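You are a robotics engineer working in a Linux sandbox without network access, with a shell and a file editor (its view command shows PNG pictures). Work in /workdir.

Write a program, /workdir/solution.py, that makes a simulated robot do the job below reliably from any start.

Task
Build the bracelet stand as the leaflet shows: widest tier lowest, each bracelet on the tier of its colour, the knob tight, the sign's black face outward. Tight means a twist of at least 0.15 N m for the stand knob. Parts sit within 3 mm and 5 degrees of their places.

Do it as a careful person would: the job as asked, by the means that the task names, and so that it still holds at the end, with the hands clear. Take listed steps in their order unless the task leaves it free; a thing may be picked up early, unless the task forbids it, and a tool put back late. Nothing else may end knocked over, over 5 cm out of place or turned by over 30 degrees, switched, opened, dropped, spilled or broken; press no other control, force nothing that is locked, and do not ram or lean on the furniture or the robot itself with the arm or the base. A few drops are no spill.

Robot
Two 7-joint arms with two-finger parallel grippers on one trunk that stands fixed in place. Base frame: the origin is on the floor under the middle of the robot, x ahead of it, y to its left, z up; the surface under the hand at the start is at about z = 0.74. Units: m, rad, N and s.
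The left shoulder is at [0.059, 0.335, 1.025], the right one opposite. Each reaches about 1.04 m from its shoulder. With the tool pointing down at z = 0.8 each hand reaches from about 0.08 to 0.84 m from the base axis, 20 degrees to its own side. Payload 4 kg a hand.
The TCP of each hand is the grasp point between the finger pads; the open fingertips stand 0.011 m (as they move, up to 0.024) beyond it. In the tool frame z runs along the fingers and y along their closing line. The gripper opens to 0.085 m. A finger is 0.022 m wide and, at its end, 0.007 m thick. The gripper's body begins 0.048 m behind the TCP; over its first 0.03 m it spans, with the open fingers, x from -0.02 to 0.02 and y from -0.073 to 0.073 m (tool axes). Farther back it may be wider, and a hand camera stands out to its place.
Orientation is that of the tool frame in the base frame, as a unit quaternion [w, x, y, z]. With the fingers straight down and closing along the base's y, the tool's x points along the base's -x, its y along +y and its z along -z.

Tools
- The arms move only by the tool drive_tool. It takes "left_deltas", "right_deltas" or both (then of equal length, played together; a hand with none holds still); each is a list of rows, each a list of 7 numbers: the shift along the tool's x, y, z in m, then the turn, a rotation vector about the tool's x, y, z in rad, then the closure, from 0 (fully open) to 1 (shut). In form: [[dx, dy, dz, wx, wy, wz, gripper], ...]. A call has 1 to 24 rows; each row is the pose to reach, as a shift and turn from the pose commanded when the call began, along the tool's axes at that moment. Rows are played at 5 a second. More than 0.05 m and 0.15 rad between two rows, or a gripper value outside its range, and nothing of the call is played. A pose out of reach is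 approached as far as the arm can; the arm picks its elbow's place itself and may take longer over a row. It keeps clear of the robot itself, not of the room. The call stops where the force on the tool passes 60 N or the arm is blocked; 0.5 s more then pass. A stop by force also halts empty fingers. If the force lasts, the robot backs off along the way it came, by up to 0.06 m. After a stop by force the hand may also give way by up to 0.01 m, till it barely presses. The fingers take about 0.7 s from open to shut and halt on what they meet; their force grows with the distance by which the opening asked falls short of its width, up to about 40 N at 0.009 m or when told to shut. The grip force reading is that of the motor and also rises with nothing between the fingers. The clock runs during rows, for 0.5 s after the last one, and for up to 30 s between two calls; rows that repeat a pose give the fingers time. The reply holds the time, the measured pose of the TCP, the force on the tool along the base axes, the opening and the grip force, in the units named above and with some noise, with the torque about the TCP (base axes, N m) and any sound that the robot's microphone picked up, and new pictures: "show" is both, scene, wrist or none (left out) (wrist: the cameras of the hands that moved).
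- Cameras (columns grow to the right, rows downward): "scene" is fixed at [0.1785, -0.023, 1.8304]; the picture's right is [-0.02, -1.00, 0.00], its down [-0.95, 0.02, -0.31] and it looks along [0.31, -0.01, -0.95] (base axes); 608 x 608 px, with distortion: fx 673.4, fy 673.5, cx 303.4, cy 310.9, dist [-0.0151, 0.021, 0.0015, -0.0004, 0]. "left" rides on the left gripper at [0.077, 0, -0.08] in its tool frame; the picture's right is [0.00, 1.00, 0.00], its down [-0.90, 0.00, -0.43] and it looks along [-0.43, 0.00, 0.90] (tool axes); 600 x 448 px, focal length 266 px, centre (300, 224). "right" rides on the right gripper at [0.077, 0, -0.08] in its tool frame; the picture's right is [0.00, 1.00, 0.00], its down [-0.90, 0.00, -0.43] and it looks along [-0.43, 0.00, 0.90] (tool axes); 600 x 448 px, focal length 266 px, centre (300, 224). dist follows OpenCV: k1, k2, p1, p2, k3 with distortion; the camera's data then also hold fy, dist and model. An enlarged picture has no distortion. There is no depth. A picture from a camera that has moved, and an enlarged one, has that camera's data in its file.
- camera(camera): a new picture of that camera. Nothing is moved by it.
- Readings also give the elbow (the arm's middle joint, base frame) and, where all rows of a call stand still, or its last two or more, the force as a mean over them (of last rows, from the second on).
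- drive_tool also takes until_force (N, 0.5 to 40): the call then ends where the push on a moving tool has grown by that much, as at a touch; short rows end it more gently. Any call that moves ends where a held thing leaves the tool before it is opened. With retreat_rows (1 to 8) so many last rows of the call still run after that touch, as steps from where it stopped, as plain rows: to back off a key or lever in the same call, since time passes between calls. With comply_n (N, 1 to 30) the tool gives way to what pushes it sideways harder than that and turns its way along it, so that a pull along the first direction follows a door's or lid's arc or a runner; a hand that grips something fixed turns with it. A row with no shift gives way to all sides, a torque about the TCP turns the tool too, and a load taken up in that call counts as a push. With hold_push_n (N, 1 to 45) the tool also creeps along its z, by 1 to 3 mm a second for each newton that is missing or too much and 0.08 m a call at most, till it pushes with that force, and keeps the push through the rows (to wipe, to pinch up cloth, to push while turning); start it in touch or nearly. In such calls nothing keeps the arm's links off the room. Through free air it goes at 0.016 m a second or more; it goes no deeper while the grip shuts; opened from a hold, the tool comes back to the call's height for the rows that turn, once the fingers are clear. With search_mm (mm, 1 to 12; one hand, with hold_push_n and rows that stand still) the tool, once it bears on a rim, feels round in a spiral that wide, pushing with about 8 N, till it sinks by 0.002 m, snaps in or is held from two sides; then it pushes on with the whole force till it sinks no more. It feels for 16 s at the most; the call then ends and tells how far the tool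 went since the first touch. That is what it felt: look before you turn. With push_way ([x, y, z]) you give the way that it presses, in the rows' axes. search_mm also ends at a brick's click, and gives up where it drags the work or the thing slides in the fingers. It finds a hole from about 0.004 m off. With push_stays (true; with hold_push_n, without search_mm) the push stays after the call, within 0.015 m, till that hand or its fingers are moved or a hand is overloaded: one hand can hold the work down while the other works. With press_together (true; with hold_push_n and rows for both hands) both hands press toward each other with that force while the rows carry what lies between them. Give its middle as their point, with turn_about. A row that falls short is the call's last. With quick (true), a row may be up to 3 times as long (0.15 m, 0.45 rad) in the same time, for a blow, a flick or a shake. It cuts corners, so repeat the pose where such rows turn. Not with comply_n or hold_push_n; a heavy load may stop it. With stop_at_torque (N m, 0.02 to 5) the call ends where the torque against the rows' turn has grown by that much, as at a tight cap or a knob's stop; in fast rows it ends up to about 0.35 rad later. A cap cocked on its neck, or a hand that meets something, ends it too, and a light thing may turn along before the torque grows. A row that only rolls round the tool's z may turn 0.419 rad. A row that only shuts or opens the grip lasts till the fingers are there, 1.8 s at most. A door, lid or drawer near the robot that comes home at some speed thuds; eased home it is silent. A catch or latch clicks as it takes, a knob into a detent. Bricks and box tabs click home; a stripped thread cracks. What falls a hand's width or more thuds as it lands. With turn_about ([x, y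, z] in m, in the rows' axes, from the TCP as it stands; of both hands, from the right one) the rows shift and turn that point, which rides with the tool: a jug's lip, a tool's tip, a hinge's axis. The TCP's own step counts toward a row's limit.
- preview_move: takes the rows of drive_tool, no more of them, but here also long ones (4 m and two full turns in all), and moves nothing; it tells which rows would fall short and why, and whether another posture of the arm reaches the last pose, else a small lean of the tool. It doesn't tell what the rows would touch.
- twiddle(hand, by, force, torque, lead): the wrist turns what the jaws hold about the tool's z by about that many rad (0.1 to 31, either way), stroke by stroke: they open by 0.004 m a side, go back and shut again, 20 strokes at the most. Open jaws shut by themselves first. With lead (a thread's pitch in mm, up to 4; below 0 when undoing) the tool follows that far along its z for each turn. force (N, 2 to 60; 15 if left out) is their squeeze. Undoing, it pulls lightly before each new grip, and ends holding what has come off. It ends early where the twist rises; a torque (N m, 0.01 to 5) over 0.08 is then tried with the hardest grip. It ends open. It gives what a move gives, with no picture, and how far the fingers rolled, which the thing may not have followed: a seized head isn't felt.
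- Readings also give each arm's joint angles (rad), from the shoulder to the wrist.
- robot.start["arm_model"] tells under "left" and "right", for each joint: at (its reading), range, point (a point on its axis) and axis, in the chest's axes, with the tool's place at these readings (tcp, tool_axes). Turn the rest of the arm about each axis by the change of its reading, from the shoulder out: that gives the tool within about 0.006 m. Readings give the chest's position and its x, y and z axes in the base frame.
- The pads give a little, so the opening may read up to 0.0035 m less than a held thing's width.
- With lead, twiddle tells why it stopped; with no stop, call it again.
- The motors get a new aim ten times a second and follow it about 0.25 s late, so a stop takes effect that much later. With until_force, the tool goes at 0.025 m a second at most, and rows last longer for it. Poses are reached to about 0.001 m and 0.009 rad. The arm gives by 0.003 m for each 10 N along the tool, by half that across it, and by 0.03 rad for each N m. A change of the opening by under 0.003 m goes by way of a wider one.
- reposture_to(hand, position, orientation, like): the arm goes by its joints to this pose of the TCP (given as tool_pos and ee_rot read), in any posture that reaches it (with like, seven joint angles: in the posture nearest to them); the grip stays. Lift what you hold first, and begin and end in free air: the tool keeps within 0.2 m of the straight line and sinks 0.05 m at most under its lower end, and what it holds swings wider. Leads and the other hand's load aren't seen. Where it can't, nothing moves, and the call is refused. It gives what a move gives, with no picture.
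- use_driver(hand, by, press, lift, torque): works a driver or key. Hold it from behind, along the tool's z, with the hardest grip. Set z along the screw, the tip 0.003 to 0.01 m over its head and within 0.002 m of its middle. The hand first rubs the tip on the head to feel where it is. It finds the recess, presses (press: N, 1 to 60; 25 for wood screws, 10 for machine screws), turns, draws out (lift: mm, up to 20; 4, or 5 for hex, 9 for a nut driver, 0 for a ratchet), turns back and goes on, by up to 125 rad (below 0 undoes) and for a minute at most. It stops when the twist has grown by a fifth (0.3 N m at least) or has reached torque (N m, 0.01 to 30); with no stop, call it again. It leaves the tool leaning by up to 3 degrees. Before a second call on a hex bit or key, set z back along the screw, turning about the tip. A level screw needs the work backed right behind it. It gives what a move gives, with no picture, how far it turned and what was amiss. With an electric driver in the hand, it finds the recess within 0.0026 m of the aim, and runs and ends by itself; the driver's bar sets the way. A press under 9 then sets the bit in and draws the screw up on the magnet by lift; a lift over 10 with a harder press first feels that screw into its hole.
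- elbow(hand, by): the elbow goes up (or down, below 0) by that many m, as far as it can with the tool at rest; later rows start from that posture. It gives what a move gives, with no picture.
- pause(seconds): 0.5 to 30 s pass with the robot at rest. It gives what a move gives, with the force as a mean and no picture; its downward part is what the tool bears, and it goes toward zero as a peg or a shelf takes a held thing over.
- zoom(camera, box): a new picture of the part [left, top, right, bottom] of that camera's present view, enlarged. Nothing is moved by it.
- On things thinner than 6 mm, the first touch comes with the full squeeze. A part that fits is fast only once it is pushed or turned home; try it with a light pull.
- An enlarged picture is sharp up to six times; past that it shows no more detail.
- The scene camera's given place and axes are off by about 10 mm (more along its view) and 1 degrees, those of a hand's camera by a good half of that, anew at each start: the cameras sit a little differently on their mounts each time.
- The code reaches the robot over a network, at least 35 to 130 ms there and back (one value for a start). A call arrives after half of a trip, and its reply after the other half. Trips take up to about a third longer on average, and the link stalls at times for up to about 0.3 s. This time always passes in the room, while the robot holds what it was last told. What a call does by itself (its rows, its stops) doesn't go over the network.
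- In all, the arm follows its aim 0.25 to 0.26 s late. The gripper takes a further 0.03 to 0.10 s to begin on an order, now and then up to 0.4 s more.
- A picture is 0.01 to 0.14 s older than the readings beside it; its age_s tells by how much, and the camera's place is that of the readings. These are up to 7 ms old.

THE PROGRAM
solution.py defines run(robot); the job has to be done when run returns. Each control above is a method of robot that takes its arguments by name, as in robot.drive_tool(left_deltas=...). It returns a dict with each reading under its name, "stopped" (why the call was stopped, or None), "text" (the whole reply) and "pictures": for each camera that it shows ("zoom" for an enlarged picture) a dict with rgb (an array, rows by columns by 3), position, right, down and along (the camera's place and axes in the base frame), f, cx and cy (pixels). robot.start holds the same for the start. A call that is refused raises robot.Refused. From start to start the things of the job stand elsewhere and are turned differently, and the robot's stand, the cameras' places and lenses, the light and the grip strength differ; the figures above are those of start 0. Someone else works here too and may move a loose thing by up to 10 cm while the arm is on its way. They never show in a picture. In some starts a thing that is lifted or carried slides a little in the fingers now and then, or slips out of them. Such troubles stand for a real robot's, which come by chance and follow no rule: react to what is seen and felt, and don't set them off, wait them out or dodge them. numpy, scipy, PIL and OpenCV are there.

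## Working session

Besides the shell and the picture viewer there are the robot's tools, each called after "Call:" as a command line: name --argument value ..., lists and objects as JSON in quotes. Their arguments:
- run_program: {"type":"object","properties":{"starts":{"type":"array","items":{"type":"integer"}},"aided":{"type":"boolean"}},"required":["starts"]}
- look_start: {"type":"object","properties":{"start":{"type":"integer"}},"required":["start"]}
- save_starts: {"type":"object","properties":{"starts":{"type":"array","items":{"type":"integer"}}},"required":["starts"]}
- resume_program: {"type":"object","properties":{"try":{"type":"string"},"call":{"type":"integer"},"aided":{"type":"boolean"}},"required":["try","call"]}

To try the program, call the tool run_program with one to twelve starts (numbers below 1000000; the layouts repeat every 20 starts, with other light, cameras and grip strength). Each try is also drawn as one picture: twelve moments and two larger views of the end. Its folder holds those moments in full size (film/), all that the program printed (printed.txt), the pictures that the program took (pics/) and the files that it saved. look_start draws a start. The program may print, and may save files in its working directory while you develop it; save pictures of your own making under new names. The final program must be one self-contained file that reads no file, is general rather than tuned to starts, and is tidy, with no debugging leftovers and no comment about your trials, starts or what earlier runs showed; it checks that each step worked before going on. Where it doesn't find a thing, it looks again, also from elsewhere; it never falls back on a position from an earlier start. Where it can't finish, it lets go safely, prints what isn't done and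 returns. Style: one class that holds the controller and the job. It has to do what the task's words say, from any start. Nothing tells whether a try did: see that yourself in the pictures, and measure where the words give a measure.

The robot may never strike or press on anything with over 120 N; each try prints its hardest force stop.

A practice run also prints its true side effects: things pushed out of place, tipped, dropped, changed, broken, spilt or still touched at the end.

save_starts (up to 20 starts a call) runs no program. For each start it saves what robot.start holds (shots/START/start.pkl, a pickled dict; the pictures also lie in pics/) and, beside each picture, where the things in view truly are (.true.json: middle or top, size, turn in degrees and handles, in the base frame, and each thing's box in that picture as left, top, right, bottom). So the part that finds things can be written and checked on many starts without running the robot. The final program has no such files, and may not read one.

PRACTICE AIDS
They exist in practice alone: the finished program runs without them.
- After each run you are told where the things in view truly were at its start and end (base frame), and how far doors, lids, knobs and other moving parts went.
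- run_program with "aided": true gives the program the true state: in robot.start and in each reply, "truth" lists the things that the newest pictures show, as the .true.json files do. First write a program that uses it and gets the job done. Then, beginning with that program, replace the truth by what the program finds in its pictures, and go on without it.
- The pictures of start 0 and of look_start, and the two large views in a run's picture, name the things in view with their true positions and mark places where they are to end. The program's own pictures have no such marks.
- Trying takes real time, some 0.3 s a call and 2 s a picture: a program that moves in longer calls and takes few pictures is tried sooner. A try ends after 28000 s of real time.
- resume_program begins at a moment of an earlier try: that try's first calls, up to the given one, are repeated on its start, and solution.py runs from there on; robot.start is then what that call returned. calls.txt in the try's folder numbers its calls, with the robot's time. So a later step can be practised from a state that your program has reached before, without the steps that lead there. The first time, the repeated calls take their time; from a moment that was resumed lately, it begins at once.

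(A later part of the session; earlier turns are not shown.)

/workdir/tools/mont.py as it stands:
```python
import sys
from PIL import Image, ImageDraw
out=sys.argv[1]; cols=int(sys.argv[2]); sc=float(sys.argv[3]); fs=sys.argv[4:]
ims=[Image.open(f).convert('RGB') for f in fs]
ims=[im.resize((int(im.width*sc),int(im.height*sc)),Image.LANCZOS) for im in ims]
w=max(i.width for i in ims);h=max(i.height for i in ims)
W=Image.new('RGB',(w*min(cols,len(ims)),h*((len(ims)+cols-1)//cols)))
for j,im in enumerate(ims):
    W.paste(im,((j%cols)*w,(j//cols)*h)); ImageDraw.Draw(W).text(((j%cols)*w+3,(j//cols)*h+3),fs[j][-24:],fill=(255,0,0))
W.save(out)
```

Call:
run_program --starts '[1019,1020,1021,1022,1023,1024,1025,1026,1027,1028]'

```text
start 1019: the program ran to its end; ended at 1229 s after 556 calls; force stops 0; side effects: none; picture: runs/034_start1019/film.png
truly, at the start (base frame, m): stand base middle [0.557, 0.057, 0.757], turned -86.0 degrees; purple tier middle [0.437, 0.372, 0.761], turned 23.0 degrees; purple sample bracelet middle [0.591, -0.222, 0.749], turned 89.0 degrees; teal tier middle [0.581, -0.084, 0.761], turned 86.0 degrees; teal sample bracelet middle [0.4, 0.125, 0.749], turned 173.0 degrees; yellow tier middle [0.527, 0.216, 0.761], turned -94.0 degrees; yellow sample bracelet middle [0.424, -0.128, 0.749], turned 17.0 degrees; pink tier middle [0.453, -0.286, 0.761], turned -172.0 degrees; pink sample bracelet middle [0.631, 0.374, 0.749], turned 7.0 degrees; white tier middle [0.82, 0.37, 0.771], turned 81.0 degrees; white sample bracelet middle [0.716, -0.288, 0.749], turned 169.0 degrees; top disc middle [0.722, -0.093, 0.749], turned 12.0 degrees; size sign middle [0.708, 0.125, 0.77], turned -90.0 degrees; stand knob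 middle [0.708, 0.042, 0.75], turned -122.0 degrees
truly, at the end (base frame, m): stand base middle [0.557, 0.057, 0.757], turned -86.0 degrees; purple tier middle [0.576, 0.058, 0.785], turned 4.0 degrees; purple sample bracelet middle [0.577, 0.057, 0.782], turned 3.0 degrees; teal tier middle [0.576, 0.058, 0.818], turned 95.0 degrees; teal sample bracelet middle [0.577, 0.058, 0.815], turned 5.0 degrees; yellow tier middle [0.576, 0.058, 0.851], turned -85.0 degrees; yellow sample bracelet middle [0.578, 0.057, 0.848], turned 7.0 degrees; pink tier middle [0.576, 0.058, 0.884], turned -175.0 degrees; pink sample bracelet middle [0.578, 0.057, 0.881], turned 5.0 degrees; white tier middle [0.576, 0.058, 0.927], turned 5.0 degrees; top disc middle [0.577, 0.058, 0.938], turned 40.0 degrees; size sign middle [0.493, 0.053, 0.778], turned -86.0 degrees; stand knob middle [0.576, 0.058, 0.957], turned -146.0 degrees
sign: it can't be measured where it was seen
sign: it can't be measured where it was seen
The stand is built.

start 1020: the program ran to its end; ended at 1366 s after 658 calls; force stops 0; side effects: none; picture: runs/034_start1020/film.png
truly, at the start (base frame, m): stand base middle [0.456, -0.063, 0.757], turned -90.0 degrees; purple tier middle [0.427, 0.258, 0.761], turned -149.0 degrees; purple sample bracelet middle [0.59, -0.344, 0.749], turned 104.0 degrees; teal tier middle [0.523, -0.196, 0.761], turned -87.0 degrees; teal sample bracelet middle [0.409, 0.106, 0.749], turned -145.0 degrees; yellow tier middle [0.548, 0.1, 0.761], turned -74.0 degrees; yellow sample bracelet middle [0.399, -0.197, 0.749], turned 77.0 degrees; pink tier middle [0.392, -0.352, 0.761], turned -80.0 degrees; pink sample bracelet middle [0.677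, 0.139, 0.749], turned -132.0 degrees; white tier middle [0.75, 0.271, 0.771], turned 135.0 degrees; white sample bracelet middle [0.808, -0.344, 0.749], turned 17.0 degrees; top disc middle [0.654, -0.228, 0.749], turned 97.0 degrees; size sign middle [0.658, 0.025, 0.77], turned -90.0 degrees; stand knob middle [0.606, -0.078, 0.75], turned 65.0 degrees; red buckle socket middle [0.621, -0.523, 0.746], turned -175.0 degrees; thumb nut middle [0.713, -0.53, 0.747], turned -90.0 degrees
truly, at the end (base frame, m): stand base middle [0.456, -0.063, 0.757], turned -90.0 degrees; purple tier middle [0.475, -0.063, 0.785], turned 179.0 degrees; purple sample bracelet middle [0.475, -0.064, 0.782], turned -3.0 degrees; teal tier middle [0.475, -0.063, 0.818], turned -90.0 degrees; teal sample bracelet middle [0.477, -0.064, 0.815], turned 0.0 degrees; yellow tier middle [0.475, -0.063, 0.851], turned -90.0 degrees; yellow sample bracelet middle [0.477, -0.063, 0.848], turned -1.0 degrees; pink tier middle [0.475, -0.063, 0.884], turned -90.0 degrees; pink sample bracelet middle [0.477, -0.063, 0.881], turned 0.0 degrees; white tier middle [0.475, -0.063, 0.927], turned 90.0 degrees; white sample bracelet middle [0.476, -0.062, 0.914], turned 0.0 degrees; top disc middle [0.474, -0.062, 0.938], turned 138.0 degrees; size sign middle [0.392, -0.064, 0.778], turned -90.0 degrees
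top disc: it slipped out of the fingers
The stand is built.

start 1021: the program ran to its end; ended at 1023 s after 479 calls; force stops 0; side effects: none; picture: runs/034_start1021/film.png
truly, at the start (base frame, m): stand base middle [0.454, 0.007, 0.757], turned -93.0 degrees; purple tier middle [0.358, 0.346, 0.761], turned 90.0 degrees; purple sample bracelet middle [0.481, -0.275, 0.749], turned 123.0 degrees; teal tier middle [0.461, -0.138, 0.761], turned -77.0 degrees; teal sample bracelet middle [0.326, 0.178, 0.749], turned -16.0 degrees; yellow tier middle [0.486, 0.167, 0.761], turned 154.0 degrees; yellow sample bracelet middle [0.272, -0.018, 0.749], turned 170.0 degrees; pink tier middle [0.347, -0.298, 0.761], turned -104.0 degrees; pink sample bracelet middle [0.531, 0.301, 0.749], turned 115.0 degrees; white tier middle [0.642, 0.3, 0.771], turned -92.0 degrees; white sample bracelet middle [0.618, -0.226, 0.749], turned 18.0 degrees; top disc middle [0.631, -0.092, 0.749], turned -122.0 degrees; size sign middle [0.608, 0.075, 0.77], turned -90.0 degrees; stand knob middle [0.619, 0.213, 0.75], turned -159.0 degrees; bracelet stand leaflet middle [0.818, -0.062, 0.873], turned -95.0 degrees
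truly, at the end (base frame, m): stand base middle [0.454, 0.007, 0.757], turned -93.0 degrees; purple tier middle [0.473, 0.006, 0.785], turned 85.0 degrees; purple sample bracelet middle [0.474, 0.006, 0.782], turned -9.0 degrees; teal tier middle [0.473, 0.006, 0.818], turned -94.0 degrees; teal sample bracelet middle [0.475, 0.005, 0.815], turned -4.0 degrees; yellow tier middle [0.473, 0.007, 0.851], turned 176.0 degrees; yellow sample bracelet middle [0.475, 0.006, 0.848], turned -6.0 degrees; pink tier middle [0.472, 0.006, 0.884], turned -94.0 degrees; pink sample bracelet middle [0.475, 0.006, 0.881], turned -5.0 degrees; white tier middle [0.472, 0.006, 0.927], turned -94.0 degrees; top disc middle [0.472, 0.007, 0.938], turned -105.0 degrees; size sign middle [0.39, 0.012, 0.778], turned -93.0 degrees; stand knob middle [0.472, 0.006, 0.957], turned 180.0 degrees; red buckle socket middle [0.571, -0.473, 0.746], turned -175.0 degrees
The stand is built.

start 1022: the program ran to its end; ended at 1133 s after 528 calls; force stops 0; side effects: none; picture: runs/034_start1022/film.png
truly, at the start (base frame, m): stand base middle [0.435, 0.057, 0.757], turned -96.0 degrees; purple tier middle [0.287, 0.358, 0.761], turned -107.0 degrees; purple sample bracelet middle [0.396, -0.227, 0.749], turned 118.0 degrees; teal tier middle [0.454, -0.082, 0.761], turned -86.0 degrees; teal sample bracelet middle [0.303, 0.208, 0.749], turned 126.0 degrees; yellow tier middle [0.443, 0.246, 0.761], turned 1.0 degrees; yellow sample bracelet middle [0.255, -0.043, 0.749], turned 16.0 degrees; pink tier middle [0.225, -0.196, 0.761], turned -158.0 degrees; pink sample bracelet middle [0.454, 0.375, 0.749], turned 151.0 degrees; white tier middle [0.556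, 0.256, 0.771], turned 174.0 degrees; white sample bracelet middle [0.52, -0.251, 0.749], turned -158.0 degrees; top disc middle [0.583, -0.054, 0.749], turned 100.0 degrees; size sign middle [0.558, 0.125, 0.77], turned -90.0 degrees; stand knob middle [0.272, 0.045, 0.75], turned 35.0 degrees; red buckle socket middle [0.521, -0.423, 0.746], turned -175.0 degrees; thumb nut middle [0.613, -0.43, 0.747], turned -90.0 degrees
truly, at the end (base frame, m): stand base middle [0.435, 0.057, 0.757], turned -96.0 degrees; purple tier middle [0.454, 0.055, 0.785], turned -97.0 degrees; purple sample bracelet middle [0.455, 0.055, 0.782], turned -9.0 degrees; teal tier middle [0.453, 0.055, 0.818], turned -97.0 degrees; teal sample bracelet middle [0.455, 0.055, 0.815], turned -7.0 degrees; yellow tier middle [0.453, 0.055, 0.851], turned -6.0 degrees; yellow sample bracelet middle [0.454, 0.055, 0.848], turned -5.0 degrees; pink tier middle [0.453, 0.055, 0.884], turned 174.0 degrees; pink sample bracelet middle [0.455, 0.054, 0.881], turned -5.0 degrees; white tier middle [0.453, 0.055, 0.927], turned 174.0 degrees; top disc middle [0.452, 0.055, 0.938], turned 99.0 degrees; size sign middle [0.372, 0.065, 0.778], turned -96.0 degrees; stand knob middle [0.453, 0.055, 0.957], turned -33.0 degrees; red buckle socket middle [0.521, -0.423, 0.746], turned -175.0 degrees; cuff loom bed middle [0.555, -0.7, 0.761], turned -90.0 degrees; long post middle [0.621, -0.515, 0.77], turned -95.0 degrees
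pink tier: it has been moved
The stand is built.

start 1023: the program ran to its end; ended at 1251 s after 559 calls; force stops 0; side effects: none; picture: runs/034_start1023/film.png
truly, at the start (base frame, m): stand base middle [0.53, -0.089, 0.757], turned -96.0 degrees; purple tier middle [0.493, 0.211, 0.761], turned 40.0 degrees; purple sample bracelet middle [0.536, -0.401, 0.749], turned 69.0 degrees; teal tier middle [0.538, -0.261, 0.761], turned -84.0 degrees; teal sample bracelet middle [0.346, -0.044, 0.749], turned 3.0 degrees; yellow tier middle [0.516, 0.062, 0.761], turned 100.0 degrees; yellow sample bracelet middle [0.392, -0.287, 0.749], turned -134.0 degrees; pink tier middle [0.379, -0.465, 0.761], turned 86.0 degrees; pink sample bracelet middle [0.34, 0.102, 0.749], turned 159.0 degrees; white tier middle [0.67, 0.153, 0.771], turned 54.0 degrees; white sample bracelet middle [0.76, -0.451, 0.749], turned 10.0 degrees; top disc middle [0.668, -0.271, 0.749], turned 92.0 degrees; size sign middle [0.658, -0.025, 0.77], turned -90.0 degrees; stand knob middle [0.379, -0.133, 0.75], turned -40.0 degrees
truly, at the end (base frame, m): stand base middle [0.53, -0.089, 0.757], turned -96.0 degrees; purple tier middle [0.549, -0.091, 0.785], turned 83.0 degrees; purple sample bracelet middle [0.549, -0.092, 0.782], turned -8.0 degrees; teal tier middle [0.549, -0.091, 0.818], turned -97.0 degrees; teal sample bracelet middle [0.55, -0.091, 0.815], turned -7.0 degrees; yellow tier middle [0.549, -0.091, 0.851], turned 84.0 degrees; yellow sample bracelet middle [0.55, -0.093, 0.848], turned -6.0 degrees; pink tier middle [0.549, -0.091, 0.884], turned 84.0 degrees; pink sample bracelet middle [0.551, -0.091, 0.881], turned -5.0 degrees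; white tier middle [0.549, -0.091, 0.927], turned 84.0 degrees; top disc middle [0.548, -0.091, 0.938], turned 100.0 degrees; size sign middle [0.467, -0.081, 0.778], turned -96.0 degrees; stand knob middle [0.549, -0.091, 0.957], turned -142.0 degrees
sign: it can't be measured where it was seen
sign: it can't be measured where it was seen
sign: it can't be measured where it was seen
The stand is built.

start 1024: the program ran to its end; ended at 1335 s after 692 calls; force stops 0; side effects: none; picture: runs/034_start1024/film.png
truly, at the start (base frame, m): stand base middle [0.413, -0.097, 0.757], turned 90.0 degrees; purple tier middle [0.298, 0.22, 0.761], turned 0.0 degrees; purple sample bracelet middle [0.424, -0.482, 0.749], turned 175.0 degrees; teal tier middle [0.44, -0.3, 0.761], turned -1.0 degrees; teal sample bracelet middle [0.269, -0.127, 0.749], turned 73.0 degrees; yellow tier middle [0.366, 0.042, 0.761], turned -71.0 degrees; yellow sample bracelet middle [0.294, -0.299, 0.749], turned 94.0 degrees; pink tier middle [0.286, -0.442, 0.761], turned -157.0 degrees; pink sample bracelet middle [0.411, 0.201, 0.749], turned 85.0 degrees; white tier middle [0.575, 0.183, 0.771], turned 67.0 degrees; white sample bracelet middle [0.544, -0.435, 0.749], turned -153.0 degrees; top disc middle [0.575, -0.321, 0.749], turned 15.0 degrees; size sign middle [0.558, -0.025, 0.77], turned -90.0 degrees; stand knob middle [0.496, -0.213, 0.75], turned 6.0 degrees; bracelet stand leaflet middle [0.787, -0.185, 0.873], turned -83.0 degrees; red buckle socket middle [0.521, -0.573, 0.746], turned -175.0 degrees
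truly, at the end (base frame, m): stand base middle [0.413, -0.097, 0.757], turned 90.0 degrees; purple tier middle [0.394, -0.097, 0.785], turned -3.0 degrees; purple sample bracelet middle [0.391, -0.097, 0.782], turned 176.0 degrees; teal tier middle [0.394, -0.097, 0.818], turned -3.0 degrees; teal sample bracelet middle [0.392, -0.097, 0.815], turned 176.0 degrees; yellow tier middle [0.395, -0.096, 0.851], turned -93.0 degrees; yellow sample bracelet middle [0.392, -0.097, 0.848], turned 178.0 degrees; pink tier middle [0.394, -0.096, 0.884], turned -93.0 degrees; pink sample bracelet middle [0.393, -0.097, 0.881], turned 176.0 degrees; white tier middle [0.394, -0.096, 0.927], turned 87.0 degrees; white sample bracelet middle [0.392, -0.097, 0.914], turned 179.0 degrees; top disc middle [0.393, -0.096, 0.938], turned 47.0 degrees; size sign middle [0.558, -0.025, 0.77], turned -90.0 degrees; stand knob middle [0.405, -0.175, 0.753], turned -117.0 degrees; red buckle socket middle [0.521, -0.573, 0.746], turned -175.0 degrees
knob: it slipped out of the fingers
knob: the fingers met something on their way down
knob: the fingers met something on their way down
knob: the fingers met something on their way down
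knob: the fingers met something on their way down
knob: the fingers met something on their way down
knob: the fingers met something on their way down
knob: the fingers met something on their way down
knob: the fingers met something on their way down
knob: the fingers met something on their way down
Stopped: gave up on the knob. Not done: knob, sign

start 1025: the program ran to its end; ended at 1117 s after 553 calls; force stops 0; side effects: none; picture: runs/034_start1025/film.png
truly, at the start (base frame, m): stand base middle [0.494, -0.05, 0.757], turned -90.0 degrees; purple tier middle [0.402, 0.214, 0.761], turned -126.0 degrees; purple sample bracelet middle [0.522, -0.323, 0.749], turned 132.0 degrees; teal tier middle [0.541, -0.193, 0.761], turned -81.0 degrees; teal sample bracelet middle [0.36, 0.065, 0.749], turned -89.0 degrees; yellow tier middle [0.571, 0.102, 0.761], turned 51.0 degrees; yellow sample bracelet middle [0.361, -0.197, 0.749], turned -176.0 degrees; pink tier middle [0.378, -0.333, 0.761], turned 32.0 degrees; pink sample bracelet middle [0.537, 0.236, 0.749], turned 89.0 degrees; white tier middle [0.651, 0.268, 0.771], turned -47.0 degrees; white sample bracelet middle [0.661, -0.28, 0.749], turned -88.0 degrees; top disc middle [0.666, -0.169, 0.749], turned 104.0 degrees; size sign middle [0.658, 0.025, 0.77], turned -90.0 degrees; stand knob middle [0.703, -0.059, 0.75], turned 74.0 degrees; red buckle socket middle [0.621, -0.523, 0.746], turned -175.0 degrees
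truly, at the end (base frame, m): stand base middle [0.494, -0.05, 0.757], turned -90.0 degrees; purple tier middle [0.513, -0.05, 0.785], turned -91.0 degrees; purple sample bracelet middle [0.514, -0.051, 0.782], turned -2.0 degrees; teal tier middle [0.513, -0.05, 0.818], turned -91.0 degrees; teal sample bracelet middle [0.514, -0.05, 0.815], turned 1.0 degrees; yellow tier middle [0.513, -0.05, 0.851], turned 89.0 degrees; pink tier middle [0.514, -0.05, 0.884], turned -1.0 degrees; white tier middle [0.514, -0.05, 0.927], turned -90.0 degrees; white sample bracelet middle [0.516, -0.05, 0.914], turned 1.0 degrees; top disc middle [0.514, -0.05, 0.938], turned 121.0 degrees; size sign middle [0.43, -0.05, 0.778], turned -90.0 degrees; stand knob middle [0.514, -0.05, 0.957], turned 60.0 degrees
The stand is built.

start 1026: the program ran to its end; ended at 1200 s after 606 calls; force stops 0; side effects: none; picture: runs/034_start1026/film.png
truly, at the start (base frame, m): stand base middle [0.318, 0.046, 0.757], turned 94.0 degrees; purple tier middle [0.291, 0.348, 0.761], turned -86.0 degrees; purple sample bracelet middle [0.418, -0.242, 0.749], turned 123.0 degrees; teal tier middle [0.44, -0.091, 0.761], turned -90.0 degrees; teal sample bracelet middle [0.303, 0.199, 0.749], turned 1.0 degrees; yellow tier middle [0.446, 0.232, 0.761], turned -63.0 degrees; yellow sample bracelet middle [0.275, -0.123, 0.749], turned -128.0 degrees; pink tier middle [0.247, -0.316, 0.761], turned -127.0 degrees; pink sample bracelet middle [0.437, 0.381, 0.749], turned 116.0 degrees; white tier middle [0.584, 0.338, 0.771], turned 120.0 degrees; white sample bracelet middle [0.635, -0.253, 0.749], turned -3.0 degrees; top disc middle [0.556, 0.013, 0.749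], turned 83.0 degrees; size sign middle [0.558, 0.125, 0.77], turned -90.0 degrees; stand knob middle [0.571, -0.179, 0.75], turned 114.0 degrees; bracelet stand leaflet middle [0.782, 0.143, 0.873], turned -85.0 degrees; red buckle socket middle [0.521, -0.423, 0.746], turned -175.0 degrees
truly, at the end (base frame, m): stand base middle [0.318, 0.046, 0.757], turned 94.0 degrees; purple tier middle [0.299, 0.044, 0.785], turned -87.0 degrees; purple sample bracelet middle [0.296, 0.045, 0.782], turned -179.0 degrees; teal tier middle [0.299, 0.044, 0.818], turned -86.0 degrees; teal sample bracelet middle [0.298, 0.044, 0.815], turned -177.0 degrees; yellow tier middle [0.299, 0.044, 0.851], turned -86.0 degrees; yellow sample bracelet middle [0.296, 0.045, 0.848], turned -176.0 degrees; pink tier middle [0.299, 0.044, 0.884], turned -176.0 degrees; pink sample bracelet middle [0.297, 0.044, 0.881], turned -174.0 degrees; white tier middle [0.299, 0.044, 0.927], turned 94.0 degrees; white sample bracelet middle [0.297, 0.043, 0.914], turned -177.0 degrees; top disc middle [0.299, 0.043, 0.938], turned 56.0 degrees; size sign middle [0.381, 0.05, 0.778], turned 94.0 degrees; stand knob middle [0.299, 0.044, 0.957], turned 125.0 degrees; red buckle socket middle [0.521, -0.423, 0.746], turned -175.0 degrees; cuff loom bed middle [0.555, -0.7, 0.761], turned -90.0 degrees
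knob: it doesn't show in its place
The stand is built.

start 1027: the program ran to its end; ended at 1883 s after 822 calls; force stops 0; side effects: none; picture: runs/034_start1027/film.png
truly, at the start (base frame, m): stand base middle [0.394, -0.1, 0.757], turned -90.0 degrees; purple tier middle [0.352, 0.186, 0.761], turned 104.0 degrees; purple sample bracelet middle [0.427, -0.402, 0.749], turned 72.0 degrees; teal tier middle [0.458, -0.238, 0.761], turned -94.0 degrees; teal sample bracelet middle [0.225, -0.105, 0.749], turned -13.0 degrees; yellow tier middle [0.443, 0.038, 0.761], turned 109.0 degrees; yellow sample bracelet middle [0.324, -0.235, 0.749], turned -155.0 degrees; pink tier middle [0.277, -0.436, 0.761], turned 173.0 degrees; pink sample bracelet middle [0.309, 0.031, 0.749], turned -7.0 degrees; white tier middle [0.546, 0.21, 0.771], turned -125.0 degrees; white sample bracelet middle [0.61, -0.393, 0.749], turned -118.0 degrees; top disc middle [0.597, -0.258, 0.749], turned 92.0 degrees; size sign middle [0.558, -0.025, 0.77], turned -90.0 degrees; stand knob middle [0.533, -0.13, 0.75], turned 8.0 degrees; red buckle socket middle [0.521, -0.573, 0.746], turned -175.0 degrees; bracelet stand leaflet middle [0.79, -0.091, 0.873], turned -102.0 degrees
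truly, at the end (base frame, m): stand base middle [0.394, -0.1, 0.757], turned -90.0 degrees; purple tier middle [0.413, -0.1, 0.785], turned 89.0 degrees; purple sample bracelet middle [0.414, -0.101, 0.782], turned -3.0 degrees; teal tier middle [0.413, -0.1, 0.818], turned -91.0 degrees; teal sample bracelet middle [0.415, -0.1, 0.815], turned -1.0 degrees; yellow tier middle [0.413, -0.1, 0.851], turned 90.0 degrees; yellow sample bracelet middle [0.415, -0.101, 0.848], turned 2.0 degrees; pink tier middle [0.413, -0.1, 0.884], turned 180.0 degrees; pink sample bracelet middle [0.416, -0.1, 0.881], turned -1.0 degrees; top disc middle [0.413, -0.101, 0.938], turned 106.0 degrees; size sign middle [0.33, -0.099, 0.778], turned -90.0 degrees; stand knob middle [0.413, -0.1, 0.957], turned 3.0 degrees; red buckle socket middle [0.521, -0.573, 0.746], turned -175.0 degrees
sign: it faces the other way
sign: it slipped out of the fingers
sign: it can't be made out
The stand is built.

start 1028: the program ran to its end; ended at 1071 s after 523 calls; force stops 0; side effects: none; picture: runs/034_start1028/film.png
truly, at the start (base frame, m): stand base middle [0.444, -0.05, 0.757], turned -90.0 degrees; purple tier middle [0.431, 0.151, 0.761], turned 68.0 degrees; purple sample bracelet middle [0.494, -0.389, 0.749], turned -162.0 degrees; teal tier middle [0.476, -0.249, 0.761], turned -103.0 degrees; teal sample bracelet middle [0.296, -0.02, 0.749], turned -76.0 degrees; yellow tier middle [0.722, 0.274, 0.761], turned -108.0 degrees; yellow sample bracelet middle [0.329, -0.213, 0.749], turned 82.0 degrees; pink tier middle [0.336, -0.349, 0.761], turned 88.0 degrees; pink sample bracelet middle [0.595, 0.321, 0.749], turned 168.0 degrees; white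 tier middle [0.576, 0.203, 0.771], turned -173.0 degrees; white sample bracelet middle [0.645, -0.293, 0.749], turned 56.0 degrees; top disc middle [0.645, -0.141, 0.749], turned -3.0 degrees; size sign middle [0.608, 0.025, 0.77], turned -90.0 degrees; stand knob middle [0.561, -0.079, 0.75], turned 111.0 degrees; bracelet stand leaflet middle [0.832, -0.071, 0.873], turned -84.0 degrees; red buckle socket middle [0.571, -0.523, 0.746], turned -175.0 degrees
truly, at the end (base frame, m): stand base middle [0.444, -0.05, 0.757], turned -90.0 degrees; purple tier middle [0.463, -0.05, 0.785], turned 89.0 degrees; purple sample bracelet middle [0.465, -0.05, 0.782], turned -2.0 degrees; teal tier middle [0.463, -0.05, 0.818], turned -90.0 degrees; teal sample bracelet middle [0.465, -0.05, 0.815], turned 0.0 degrees; yellow tier middle [0.463, -0.05, 0.851], turned -90.0 degrees; pink tier middle [0.463, -0.05, 0.884], turned 90.0 degrees; white tier middle [0.463, -0.049, 0.927], turned -180.0 degrees; white sample bracelet middle [0.465, -0.05, 0.914], turned 1.0 degrees; top disc middle [0.463, -0.049, 0.938], turned 15.0 degrees; size sign middle [0.38, -0.05, 0.778], turned -90.0 degrees; stand knob middle [0.463, -0.049, 0.957], turned 157.0 degrees; red buckle socket middle [0.571, -0.523, 0.746], turned -175.0 degrees
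The stand is built.
```

```bash
cd /workdir; ls runs/034_start1024/pics/*.png | tail -90 | xargs -n1 basename | tr '\n' ' '; python tools/mont.py pics/a.png 4 0.62 $(ls runs/034_start1024/pics/*.png | tail -16)
```

```text
414_zoom.png 417_right.png 424_right.png 434_right.png 435_zoom.png 438_right.png 449_right.png 450_zoom.png 455_scene.png 458_right.png 459_zoom.png 462_right.png 469_right.png 477_right.png 482_scene.png 485_right.png 486_zoom.png 489_right.png 498_scene.png 502_right.png 503_zoom.png 506_right.png 507_zoom.png 512_right.png 513_zoom.png 520_right.png 526_scene.png 530_right.png 531_zoom.png 534_right.png 535_zoom.png 540_right.png 541_zoom.png 548_right.png 554_scene.png 558_right.png 559_zoom.png 563_right.png 564_zoom.png 568_right.png 569_zoom.png 575_right.png 582_scene.png 586_right.png 587_zoom.png 590_right.png 591_zoom.png 595_right.png 596_zoom.png 602_right.png 609_scene.png 613_right.png 614_zoom.png 617_right.png 618_zoom.png 622_right.png 623_zoom.png 629_right.png 635_scene.png 639_left.png 640_zoom.png 644_left.png 645_zoom.png 649_left.png 650_zoom.png 656_right.png 663_scene.png 667_left.png 668_zoom.png 672_left.png 673_zoom.png 677_left.png 678_zoom.png 684_right.png 691_scene.png 695_left.png 696_zoom.png 700_left.png 701_zoom.png 705_left.png 706_zoom.png 712_right.png 719_scene.png 723_left.png 724_zoom.png 728_left.png 729_zoom.png 733_left.png 734_zoom.png 740_right.png 
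```

View /workdir/pics/a.png

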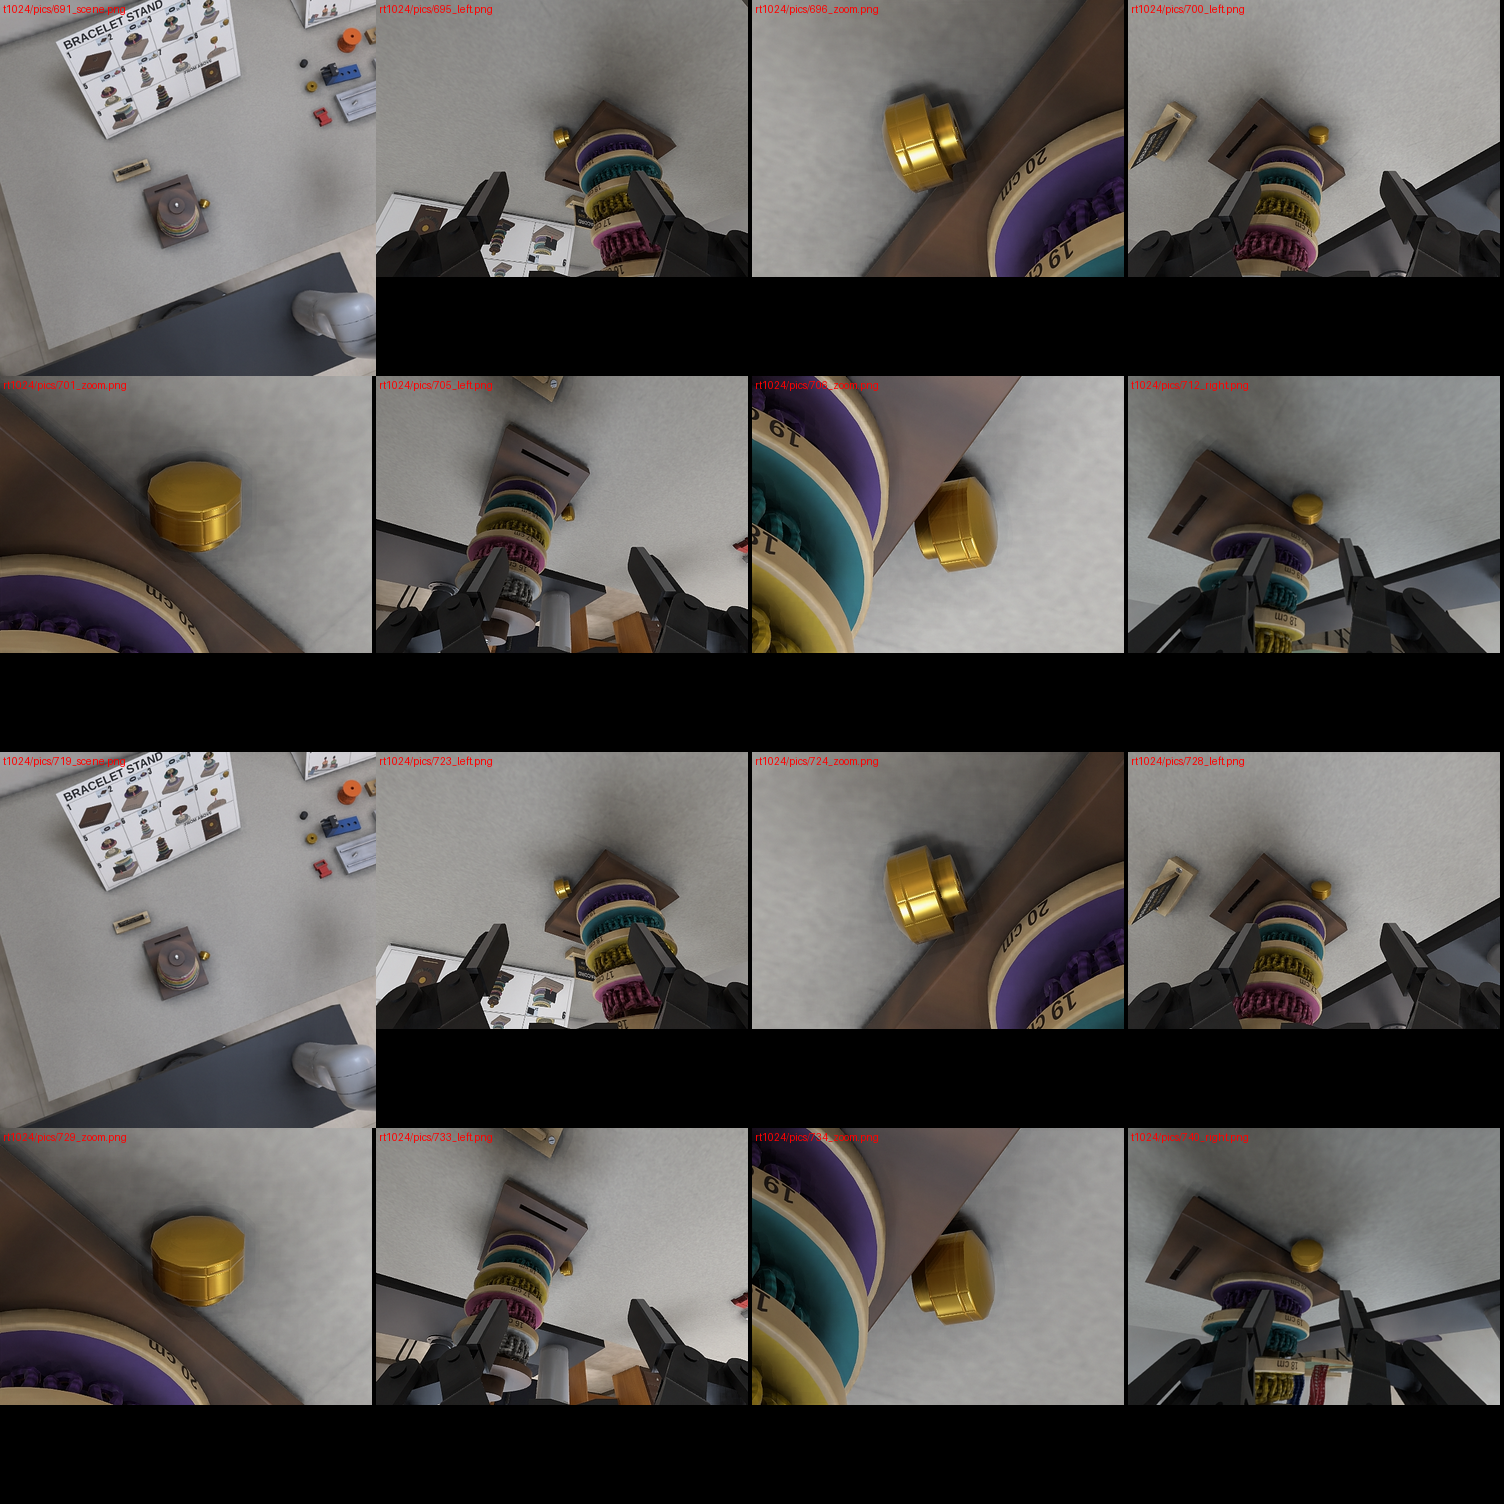

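```bash
cd /workdir && cat tools/restcheck.py; cat tools/build.sh; cat src/10_geometry.py | sed -n 1,120p; ls exp; python tools/mont.py pics/a.png 4 0.62 $(ls runs/034_start1023/pics/*zoom.png | tail -12) $(ls runs/034_start1019/pics/*zoom.png | tail -8)
```

```text
exec(open('/workdir/tools/plancheck.py').read().split("if __name__")[0])
for i in range(20):
    b=setup(i); out=[]
    if b.base.pose is None or b.holder.pose is None: print(i,'none'); continue
    H=b.holder.pose[:2,3]
    for p in b.steps:
        if p.pose is not None:
            r,c=b.rests(p); s=r[0][:3,3]
            room=distance_to_edge(b.heights(p)==0)[map_cells(s)]
            out.append('%s %.0f/%.0f'%(p.name[0]+p.kind[0],min(s[0]-H[0]+0.355,H[1]+0.33-s[1])*100,(room-p.radius)*100))
        p.pose=b.base.pose@p.seat; p.mounted=True
    print(i,' '.join(out))
#!/bin/bash
# build.sh [dev]
cd /workdir
python3 - "$1" "$2" <<'P'
import sys,glob
files=sorted(glob.glob('src/[1-7]*.py'))
text='\n\n\n'.join(open(f).read().strip('\n') for f in files)+'\n'
if sys.argv[1]=='dev': text+=open('src/90_dev.py').read()
if sys.argv[2]: text+=open(sys.argv[2]).read()
compile(text,'solution.py','exec'); open('solution.py','w').write(text); print(len(text.split('\n')),'lines')
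P
"""Builds the bracelet stand: five tiers with their bracelets, top disc, knob and sign.

Parts are found by their colours in views from above, measured with the hand cameras by fitting
their edges, and moved along paths planned on a height map of the table. Each is checked in its
place; one that has slipped or been moved is sought again and, if need be, set upright first.
Poses are 4 x 4 matrices in the base frame, and lengths are in metres unless a comment says mm.
"""
from contextlib import suppress
from functools import lru_cache, partial
from itertools import zip_longest
from types import SimpleNamespace as Record

import cv2
import numpy as np
from scipy.ndimage import gaussian_filter1d, grey_closing, uniform_filter1d
from scipy.optimize import least_squares
from scipy.spatial.transform import Rotation

MM = 0.001
DEG = np.pi / 180
UP = np.array([0.0, 0.0, 1.0])
HANDS = ("left", "right")


# ---------------------------------------------------------------- poses

def unit(vectors):
    return vectors / np.maximum(np.linalg.norm(vectors, axis=-1, keepdims=True), 1e-9)


def dot(first, second):
    return (first * second).sum(-1)


def turn(vector):
    return Rotation.from_rotvec(vector).as_matrix()


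def turn_vector(rotation):
    return Rotation.from_matrix(rotation).as_rotvec()


def pose(position=(0, 0, 0), rotation=np.eye(3)):
    matrix = np.eye(4)
    matrix[:3, :3], matrix[:3, 3] = rotation, position
    return matrix


def upright(position, yaw):
    return pose(position, turn(UP * yaw))


def inverse(frame):
    return np.linalg.inv(frame)


def place(frame, points):
    return np.asarray(points) @ frame[:3, :3].T + frame[:3, 3]


def shifted(frames, shift):
    result = np.array(frames)
    result[..., :3, 3] += shift
    return result


def nudged(frame, step):
    """The frame after a shift and a turn along its own axes."""
    return frame @ pose(step[:3], turn(step[3:]))


def difference(first, second):
    """The shift and turn from the first frame to the second, along the first's axes."""
    between = inverse(first) @ second
    return np.r_[between[:3, 3], turn_vector(between[:3, :3])]


def apart(first, second):
    return np.linalg.norm(first[:3, 3] - second[:3, 3])


def displacement(points, first, second):
    """The farthest that any of these points moves between two frames."""
    return np.linalg.norm(place(first - second, points), axis=1).max()


def yaw_of(frame):
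    return np.arctan2(frame[1, 0] - frame[0, 1], frame[0, 0] + frame[1, 1])


def lean_of(frame):
    return np.arccos(np.clip(frame[2, 2], -1, 1))


def wrapped(angle, period=2 * np.pi):
    return (angle + period / 2) % period - period / 2


def highest(finds):
    """Of pairs that begin with a score, the one with the highest."""
    return max(finds, key=lambda find: find[0])


def ramp(value, low, high):
    """Rises from 0 at low to 1 at high."""
    return np.clip((value - low) / (high - low), 0, 1)


POINTING_DOWN = np.diag([-1.0, 1.0, -1.0])


def attitude(yaw, tilt=0.0):
    """A tool pointing down, tilted about its closing line away from its camera, then yawed."""
    return turn(UP * yaw) @ turn([0, -tilt, 0]) @ POINTING_DOWN


def tool_yaw(tool):
    return yaw_of(tool[:3, :3] @ POINTING_DOWN)


drops.py
drops2.py
faces.py
knob.py
overlook.py
short.py
tier.py
```

View /workdir/pics/a.png

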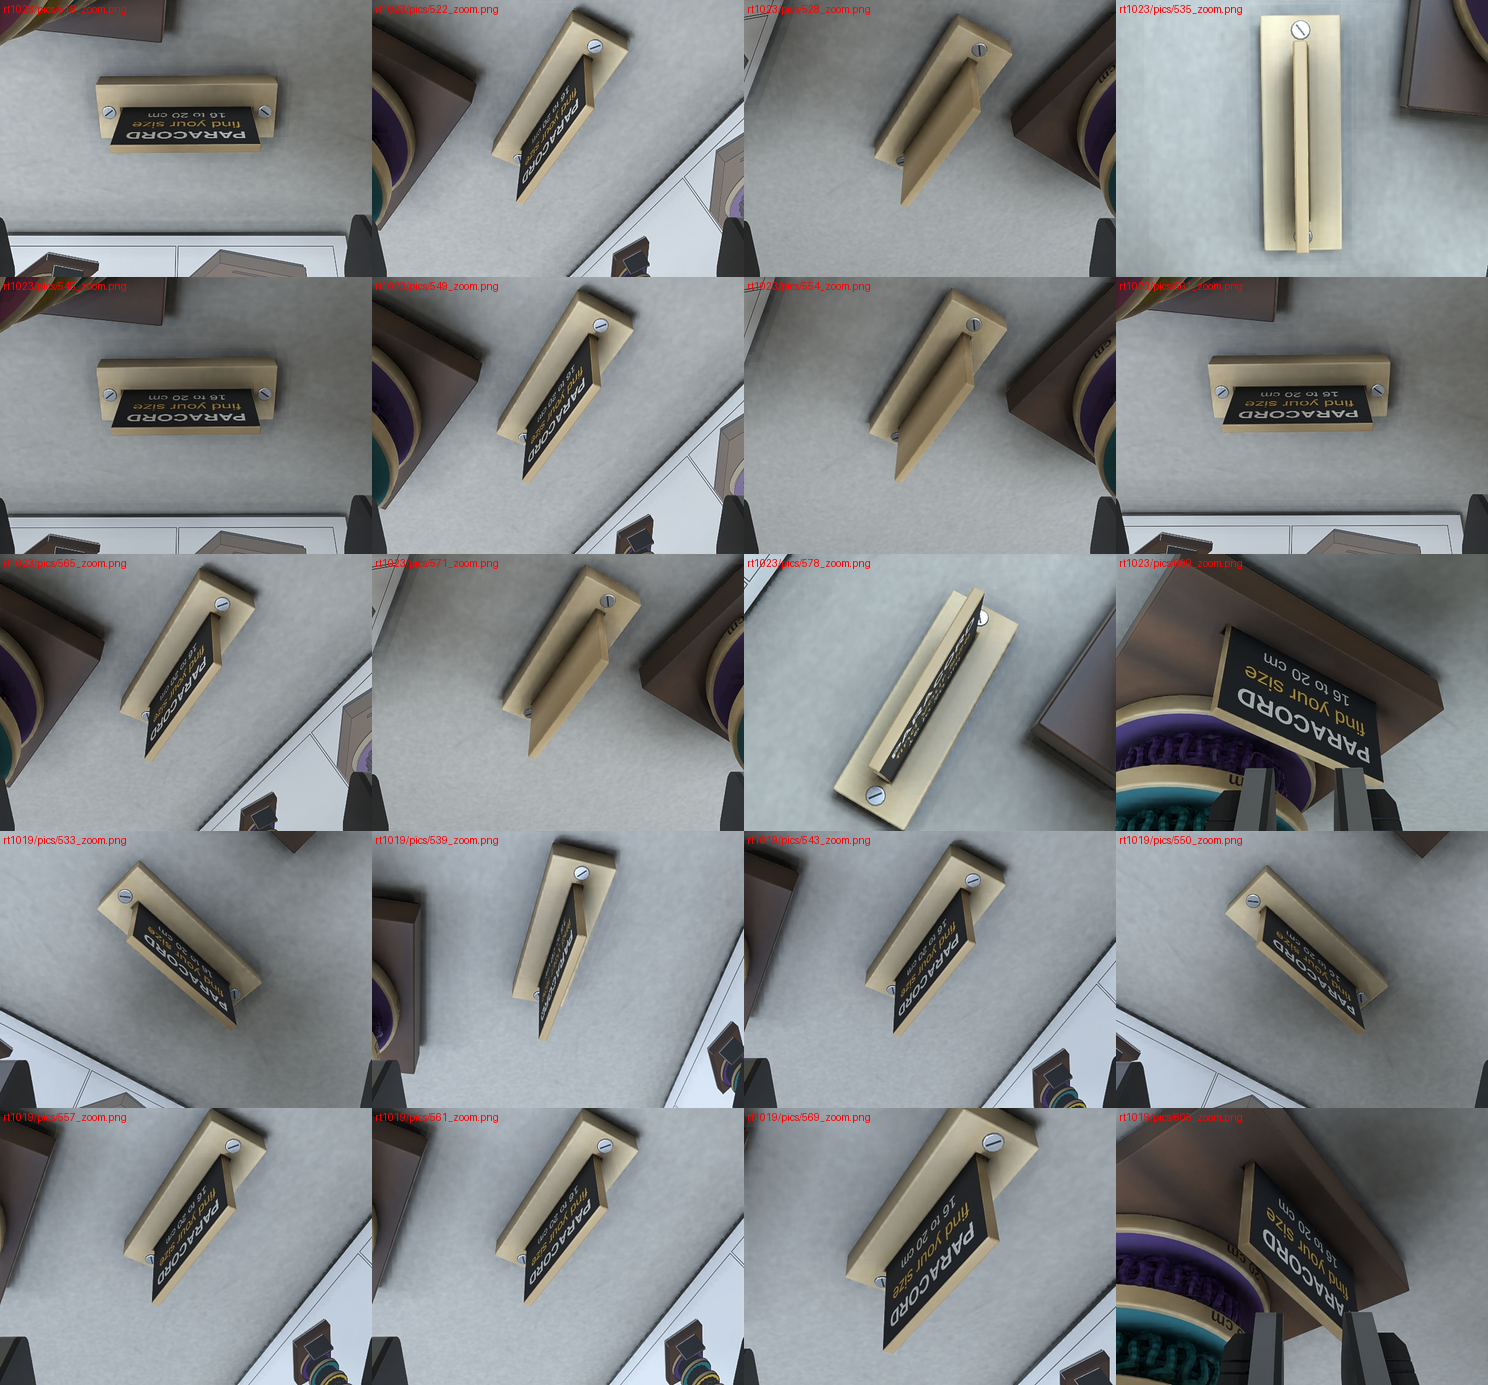

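```bash
cd /workdir && md5sum solution.py && diff -r src src_034 | head; cat tools/plancheck.py; cat exp/drops2.py; cat exp/short.py; cat tools/ed.py
```

```text
cee3ca9078e6ba58bd6c84dbed7035cb  solution.py
Only in src_034: solution_final.txt
exec(open('/workdir/tools/dev.py').read())
import sys
class Fake:
    def __init__(s,i): s.start=pickle.load(open(f'/workdir/shots/{i}/start.pkl','rb'))
def truth(i):
    T={}
    for c in ('scene','left','right'):
        for t in json.load(open(f'/workdir/shots/{i}/pics/000_{c}.true.json'))['things']: T[t['name']]=t
    return T
class B(StandBuilder):
    def move(s,h,*p):
        rows=np.array(in_rows([s.commanded[h],*p])); e=posture(h,rows).effort
        s.worst=max(s.worst,e.max()); s.legs.append('%.1f'%e.max()); s.commanded[h]=p[-1]
        if s.held: s.held.part.pose=p[-1]@s.held.local
    def lower(s,h,d,*a): s.move(h,shifted(s.commanded[h],-UP*min(d,0.025)))
    def let_go(s,h,p): s.held=None
def yl(T): return 'y%.0f l%.0f%s'%(np.degrees(tool_yaw(T)),180-np.degrees(lean_of(T)),'v' if T[2,0]<-0.05 else '')
def setup(i):
    b=B(Fake(i)); T=truth(i); b.doubt=0
    for t in b.things:
        if TN(t) in T: t.pose=truepose(t,T[TN(t)])
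    pts=np.vstack([place(t.pose,t.cloud) for t in b.others()]); b.inland=depth_within(pts[pts[:,2]<0.76])
    return b
def reset(b):
    b.worst=0; b.legs=[]
    for h in HANDS: b.commanded[h]=rest_pose(h); b.opening[h]=FULL_OPENING
def turning(b,p):
    reset(b); t0=time.time()
    h,g,k=b.plan_turning(p,HANDS); t0=time.time()-t0; w=width_of(p,g); take=p.pose@g
    ct=crowding(b.heights(p),ground_of(p,p.pose)+2*MM)(h,hand_cloud(room_for(w)),take)
    b.opening[h]=room_for(w); b.travel(h,shifted(take,UP*HOVER)); b.move(h,take)
    b.held=Record(part=p,local=inverse(g),width=w,hand=h); b.put_down(h,p); put=b.commanded[h]
    return 'TURN at %s '%r1(p.pose[:2,3]-b.holder.pose[:2,3],2)+'%s take %s put %s w%.0f crowd %.1f awk %.1f %.1f legs %s yaw rel %.0f lean %.0f (%.1fs)'%(h,yl(take),yl(put),w*1e3,ct,awkwardness(take,b.table_z),awkwardness(put,b.table_z),' '.join(b.legs),np.degrees(wrapped(yaw_of(p.pose)-yaw_of(b.base.pose))),np.degrees(lean_of(p.pose)),t0)
if __name__=='__main__':
  for i in map(int,sys.argv[1].split(',')) if len(sys.argv)>1 and sys.argv[1] else range(20):
    b=setup(i)
    if b.base.pose is None: print(i,'no base'); continue
    out=[]
    for p in b.steps:
        if p.pose is not None and (len(sys.argv)<3 or p.kind in sys.argv[2]):
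            for _ in range(3):
                if not b.ready(p): out.append(turning(b,p))
            reset(b); t0=time.time()
            h,g,seat=b.plan(p,HANDS); t0=time.time()-t0
            v=b.viewpoint(h,p,p.pose@g); b.travel(h,v)
            _,g,seat=b.plan(p,[h]); b.opening[h]=room_for(width_of(p,g)); take=p.pose@g
            b.travel(h,shifted(take,UP*HOVER)); b.move(h,take)
            ct=crowding(b.heights(p),p.pose[2,3]+p.floor-2*MM)(h,hand_cloud(b.opening[h]),take)
            cv=crowding(b.heights())(h,hand_cloud(FULL_OPENING),v)
            b.held=Record(part=p,local=inverse(g)); b.rise(h,0.03)
            b.travel(h,vantage(p,b.placing(seat))); b.move(h,b.placing(seat))
            cp=crowding(b.heights(p),(b.base.pose@seat)[2,3]+p.floor-2*MM)(h,hand_cloud(b.opening[h]),b.placing(seat))
            b.held=None
            if b.worst>0.8 or max(ct,cv,cp)>0.6 or t0>3 or p is b.sign or abs(yaw_of(seat))>0.01 and p.kind=='bracelet':
                out.append('%s %s %s seat %.0f legs %s crowd v%s t%s p%s view %s %.1fs'%(p.name,h,yl(take),np.degrees(yaw_of(seat)),' '.join(b.legs),cv,ct,cp,yl(v),t0))
        p.pose=b.base.pose@p.seat; p.mounted=True
    print(i,'\n   '.join(out),flush=True)
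def drop(b,hand,part,rng):
    b.lower(hand,-0.025,20); here=part.pose[:3,3].copy()
    others=[t for t in b.things if t.pose is not None and t is not part and t.kind not in('leaflet',) and t.pose[0,3]<0.66 and apart(t.pose,part.pose)<0.3]
    goal=b.commanded[hand]
    if part.kind in('knob','sign') or not others:
        spot=here+(b.base.pose[:3,3]-here)*rng.uniform(0,0.5); spot[2]=b.table_z+rng.uniform(0.07,0.16)
        if part.kind=='knob': goal=goal@pose(rotation=turn((0,rng.uniform(0.25,0.6)*rng.choice([-1,1]),0)))
    else:
        o=others[rng.integers(len(others))]; a=rng.uniform(0,6.28)
        spot=o.pose[:3,3]+np.array([np.cos(a),np.sin(a),0])*(rng.uniform(0.04,0.08)+0.03*(o is b.base)); spot[2]=b.table_z+rng.uniform(0.08,0.14)
    b.travel(hand,shifted(goal,spot-here))
    b.held=None; b.opening[hand]=min(b.width(hand)+0.012,FULL_OPENING); part.lost=True
    b.play(hand,[shifted(b.commanded[hand],rng.normal(0,0.005,3)*i) for i in (1,2,3)])
def experiment(b):
    b.prepare(); b.survey(); rng=np.random.default_rng(int(abs(b.base.pose[0,3]*1e4+b.base.pose[1,3]*1e3)))
    k=rng.permutation(5); real=b.handle
    def handle(part):
        hand,grasp,seat=b.plan(part,HANDS); b.measure(hand,part,part.pose@grasp)
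        t=DEV.truth[TN(part)]; say('#### recovered',part.name,'setbacks',part.setbacks,'tilt',t['tilt'],t['foot_top_z'],err(part,part.pose))
    b.handle=handle
    for part in (b.sign,b.knob,b.bracelets[k[1]],b.tiers[k[0]],b.sign,b.knob):
        if part.lost or part.pose is None: continue
        try:
            b.stand_back(); part.setbacks=0; b.stage(part); say('==== drop',part.name)
            hand,grasp,seat=b.fetch(part,b.plan); drop(b,hand,part,rng); part.setbacks=1; b.failures[hand]=1
            b.park(hand); b.call('camera',camera='scene'); t=DEV.truth[TN(part)]
            say('#### fell',part.name,'at',t['centre'],'tilt',t['tilt'],'yaw',t['yaw'],t['foot_top_z'])
            if t['centre'][2]>0.7: b.retried(part.name,b.mount_part,part)
        except RuntimeError as e: say('!! exp',e)
    b.stand_back()
DEV_ATTEMPTS,DEV_STATES=4,False
_slot=StandBuilder.slot_in
def slot_in(self,hand,goal,depth):
    if getattr(self,'tested',0): return _slot(self,hand,goal,depth)
    self.tested=1; home=goal@self.held.local
    for dx,dy in ((0,0),(0,5),(0,-5)):
        say('#### inject',dx,dy)
        r=_slot(self,hand,shifted(goal,home[:3,:3]@np.array([dx,dy,0])*MM),depth)
        truth_now(self,self.sign,self.base); say('#### result',dx,dy,r,err(self.sign,self.sign.pose))
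        self.rise(hand,0.02); self.square_up(hand); self.measure_stand(hand,self.look(hand),self.sign)
        goal=self.placing(self.sign.seat); self.rise(hand,0.005)
    self.rise(hand,0.02)
    raise RuntimeError('test of put_back')
StandBuilder.slot_in=slot_in
_thread=StandBuilder.start_thread
def start_thread(self,hand,goal):
    off=np.random.default_rng(int(self.base.pose[0,3]*1e3)).normal(0,1.0,3)*(1,1,0); say('#### knob inject',r1(off))
    return _thread(self,hand,shifted(goal,off*MM))
StandBuilder.start_thread=start_thread
_tight=StandBuilder.tighten
def tighten(self,hand):
    r=_tight(self,hand); w=self.tiers[4]
    truth_now(self,self.knob,w,self.base); self.grip(hand,0)
    s=self.spin(hand,self.tool(hand)[:3,3],-25*DEG,0.5*DEG,stop_at_torque=0.15)
    say('#### torque test',s,r1(self.readings[hand+'_ft_torque'],2)); truth_now(self,self.knob,w,self.base)
    return r
StandBuilder.tighten=tighten
def experiment(b):
    w=b.tiers[4]
    for p in (w,b.disc,b.knob): p.seat=shifted(p.seat,-UP*4*TIER_PITCH*MM)
    b.disc.least_share=0.1
    b.steps=[b.sign,w,b.disc,b.knob]; b.build()
def sub(f,a,b):
    f='/workdir/src/'+{'G':'10_geometry','S':'20_shapes','T':'30_parts','V':'40_vision','F':'45_fallen','P':'50_plan','J':'60_job','D':'90_dev'}[f]+'.py'
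    s=open(f).read(); assert s.count(a)==1,(f,a,s.count(a)); open(f,'w').write(s.replace(a,b))
```

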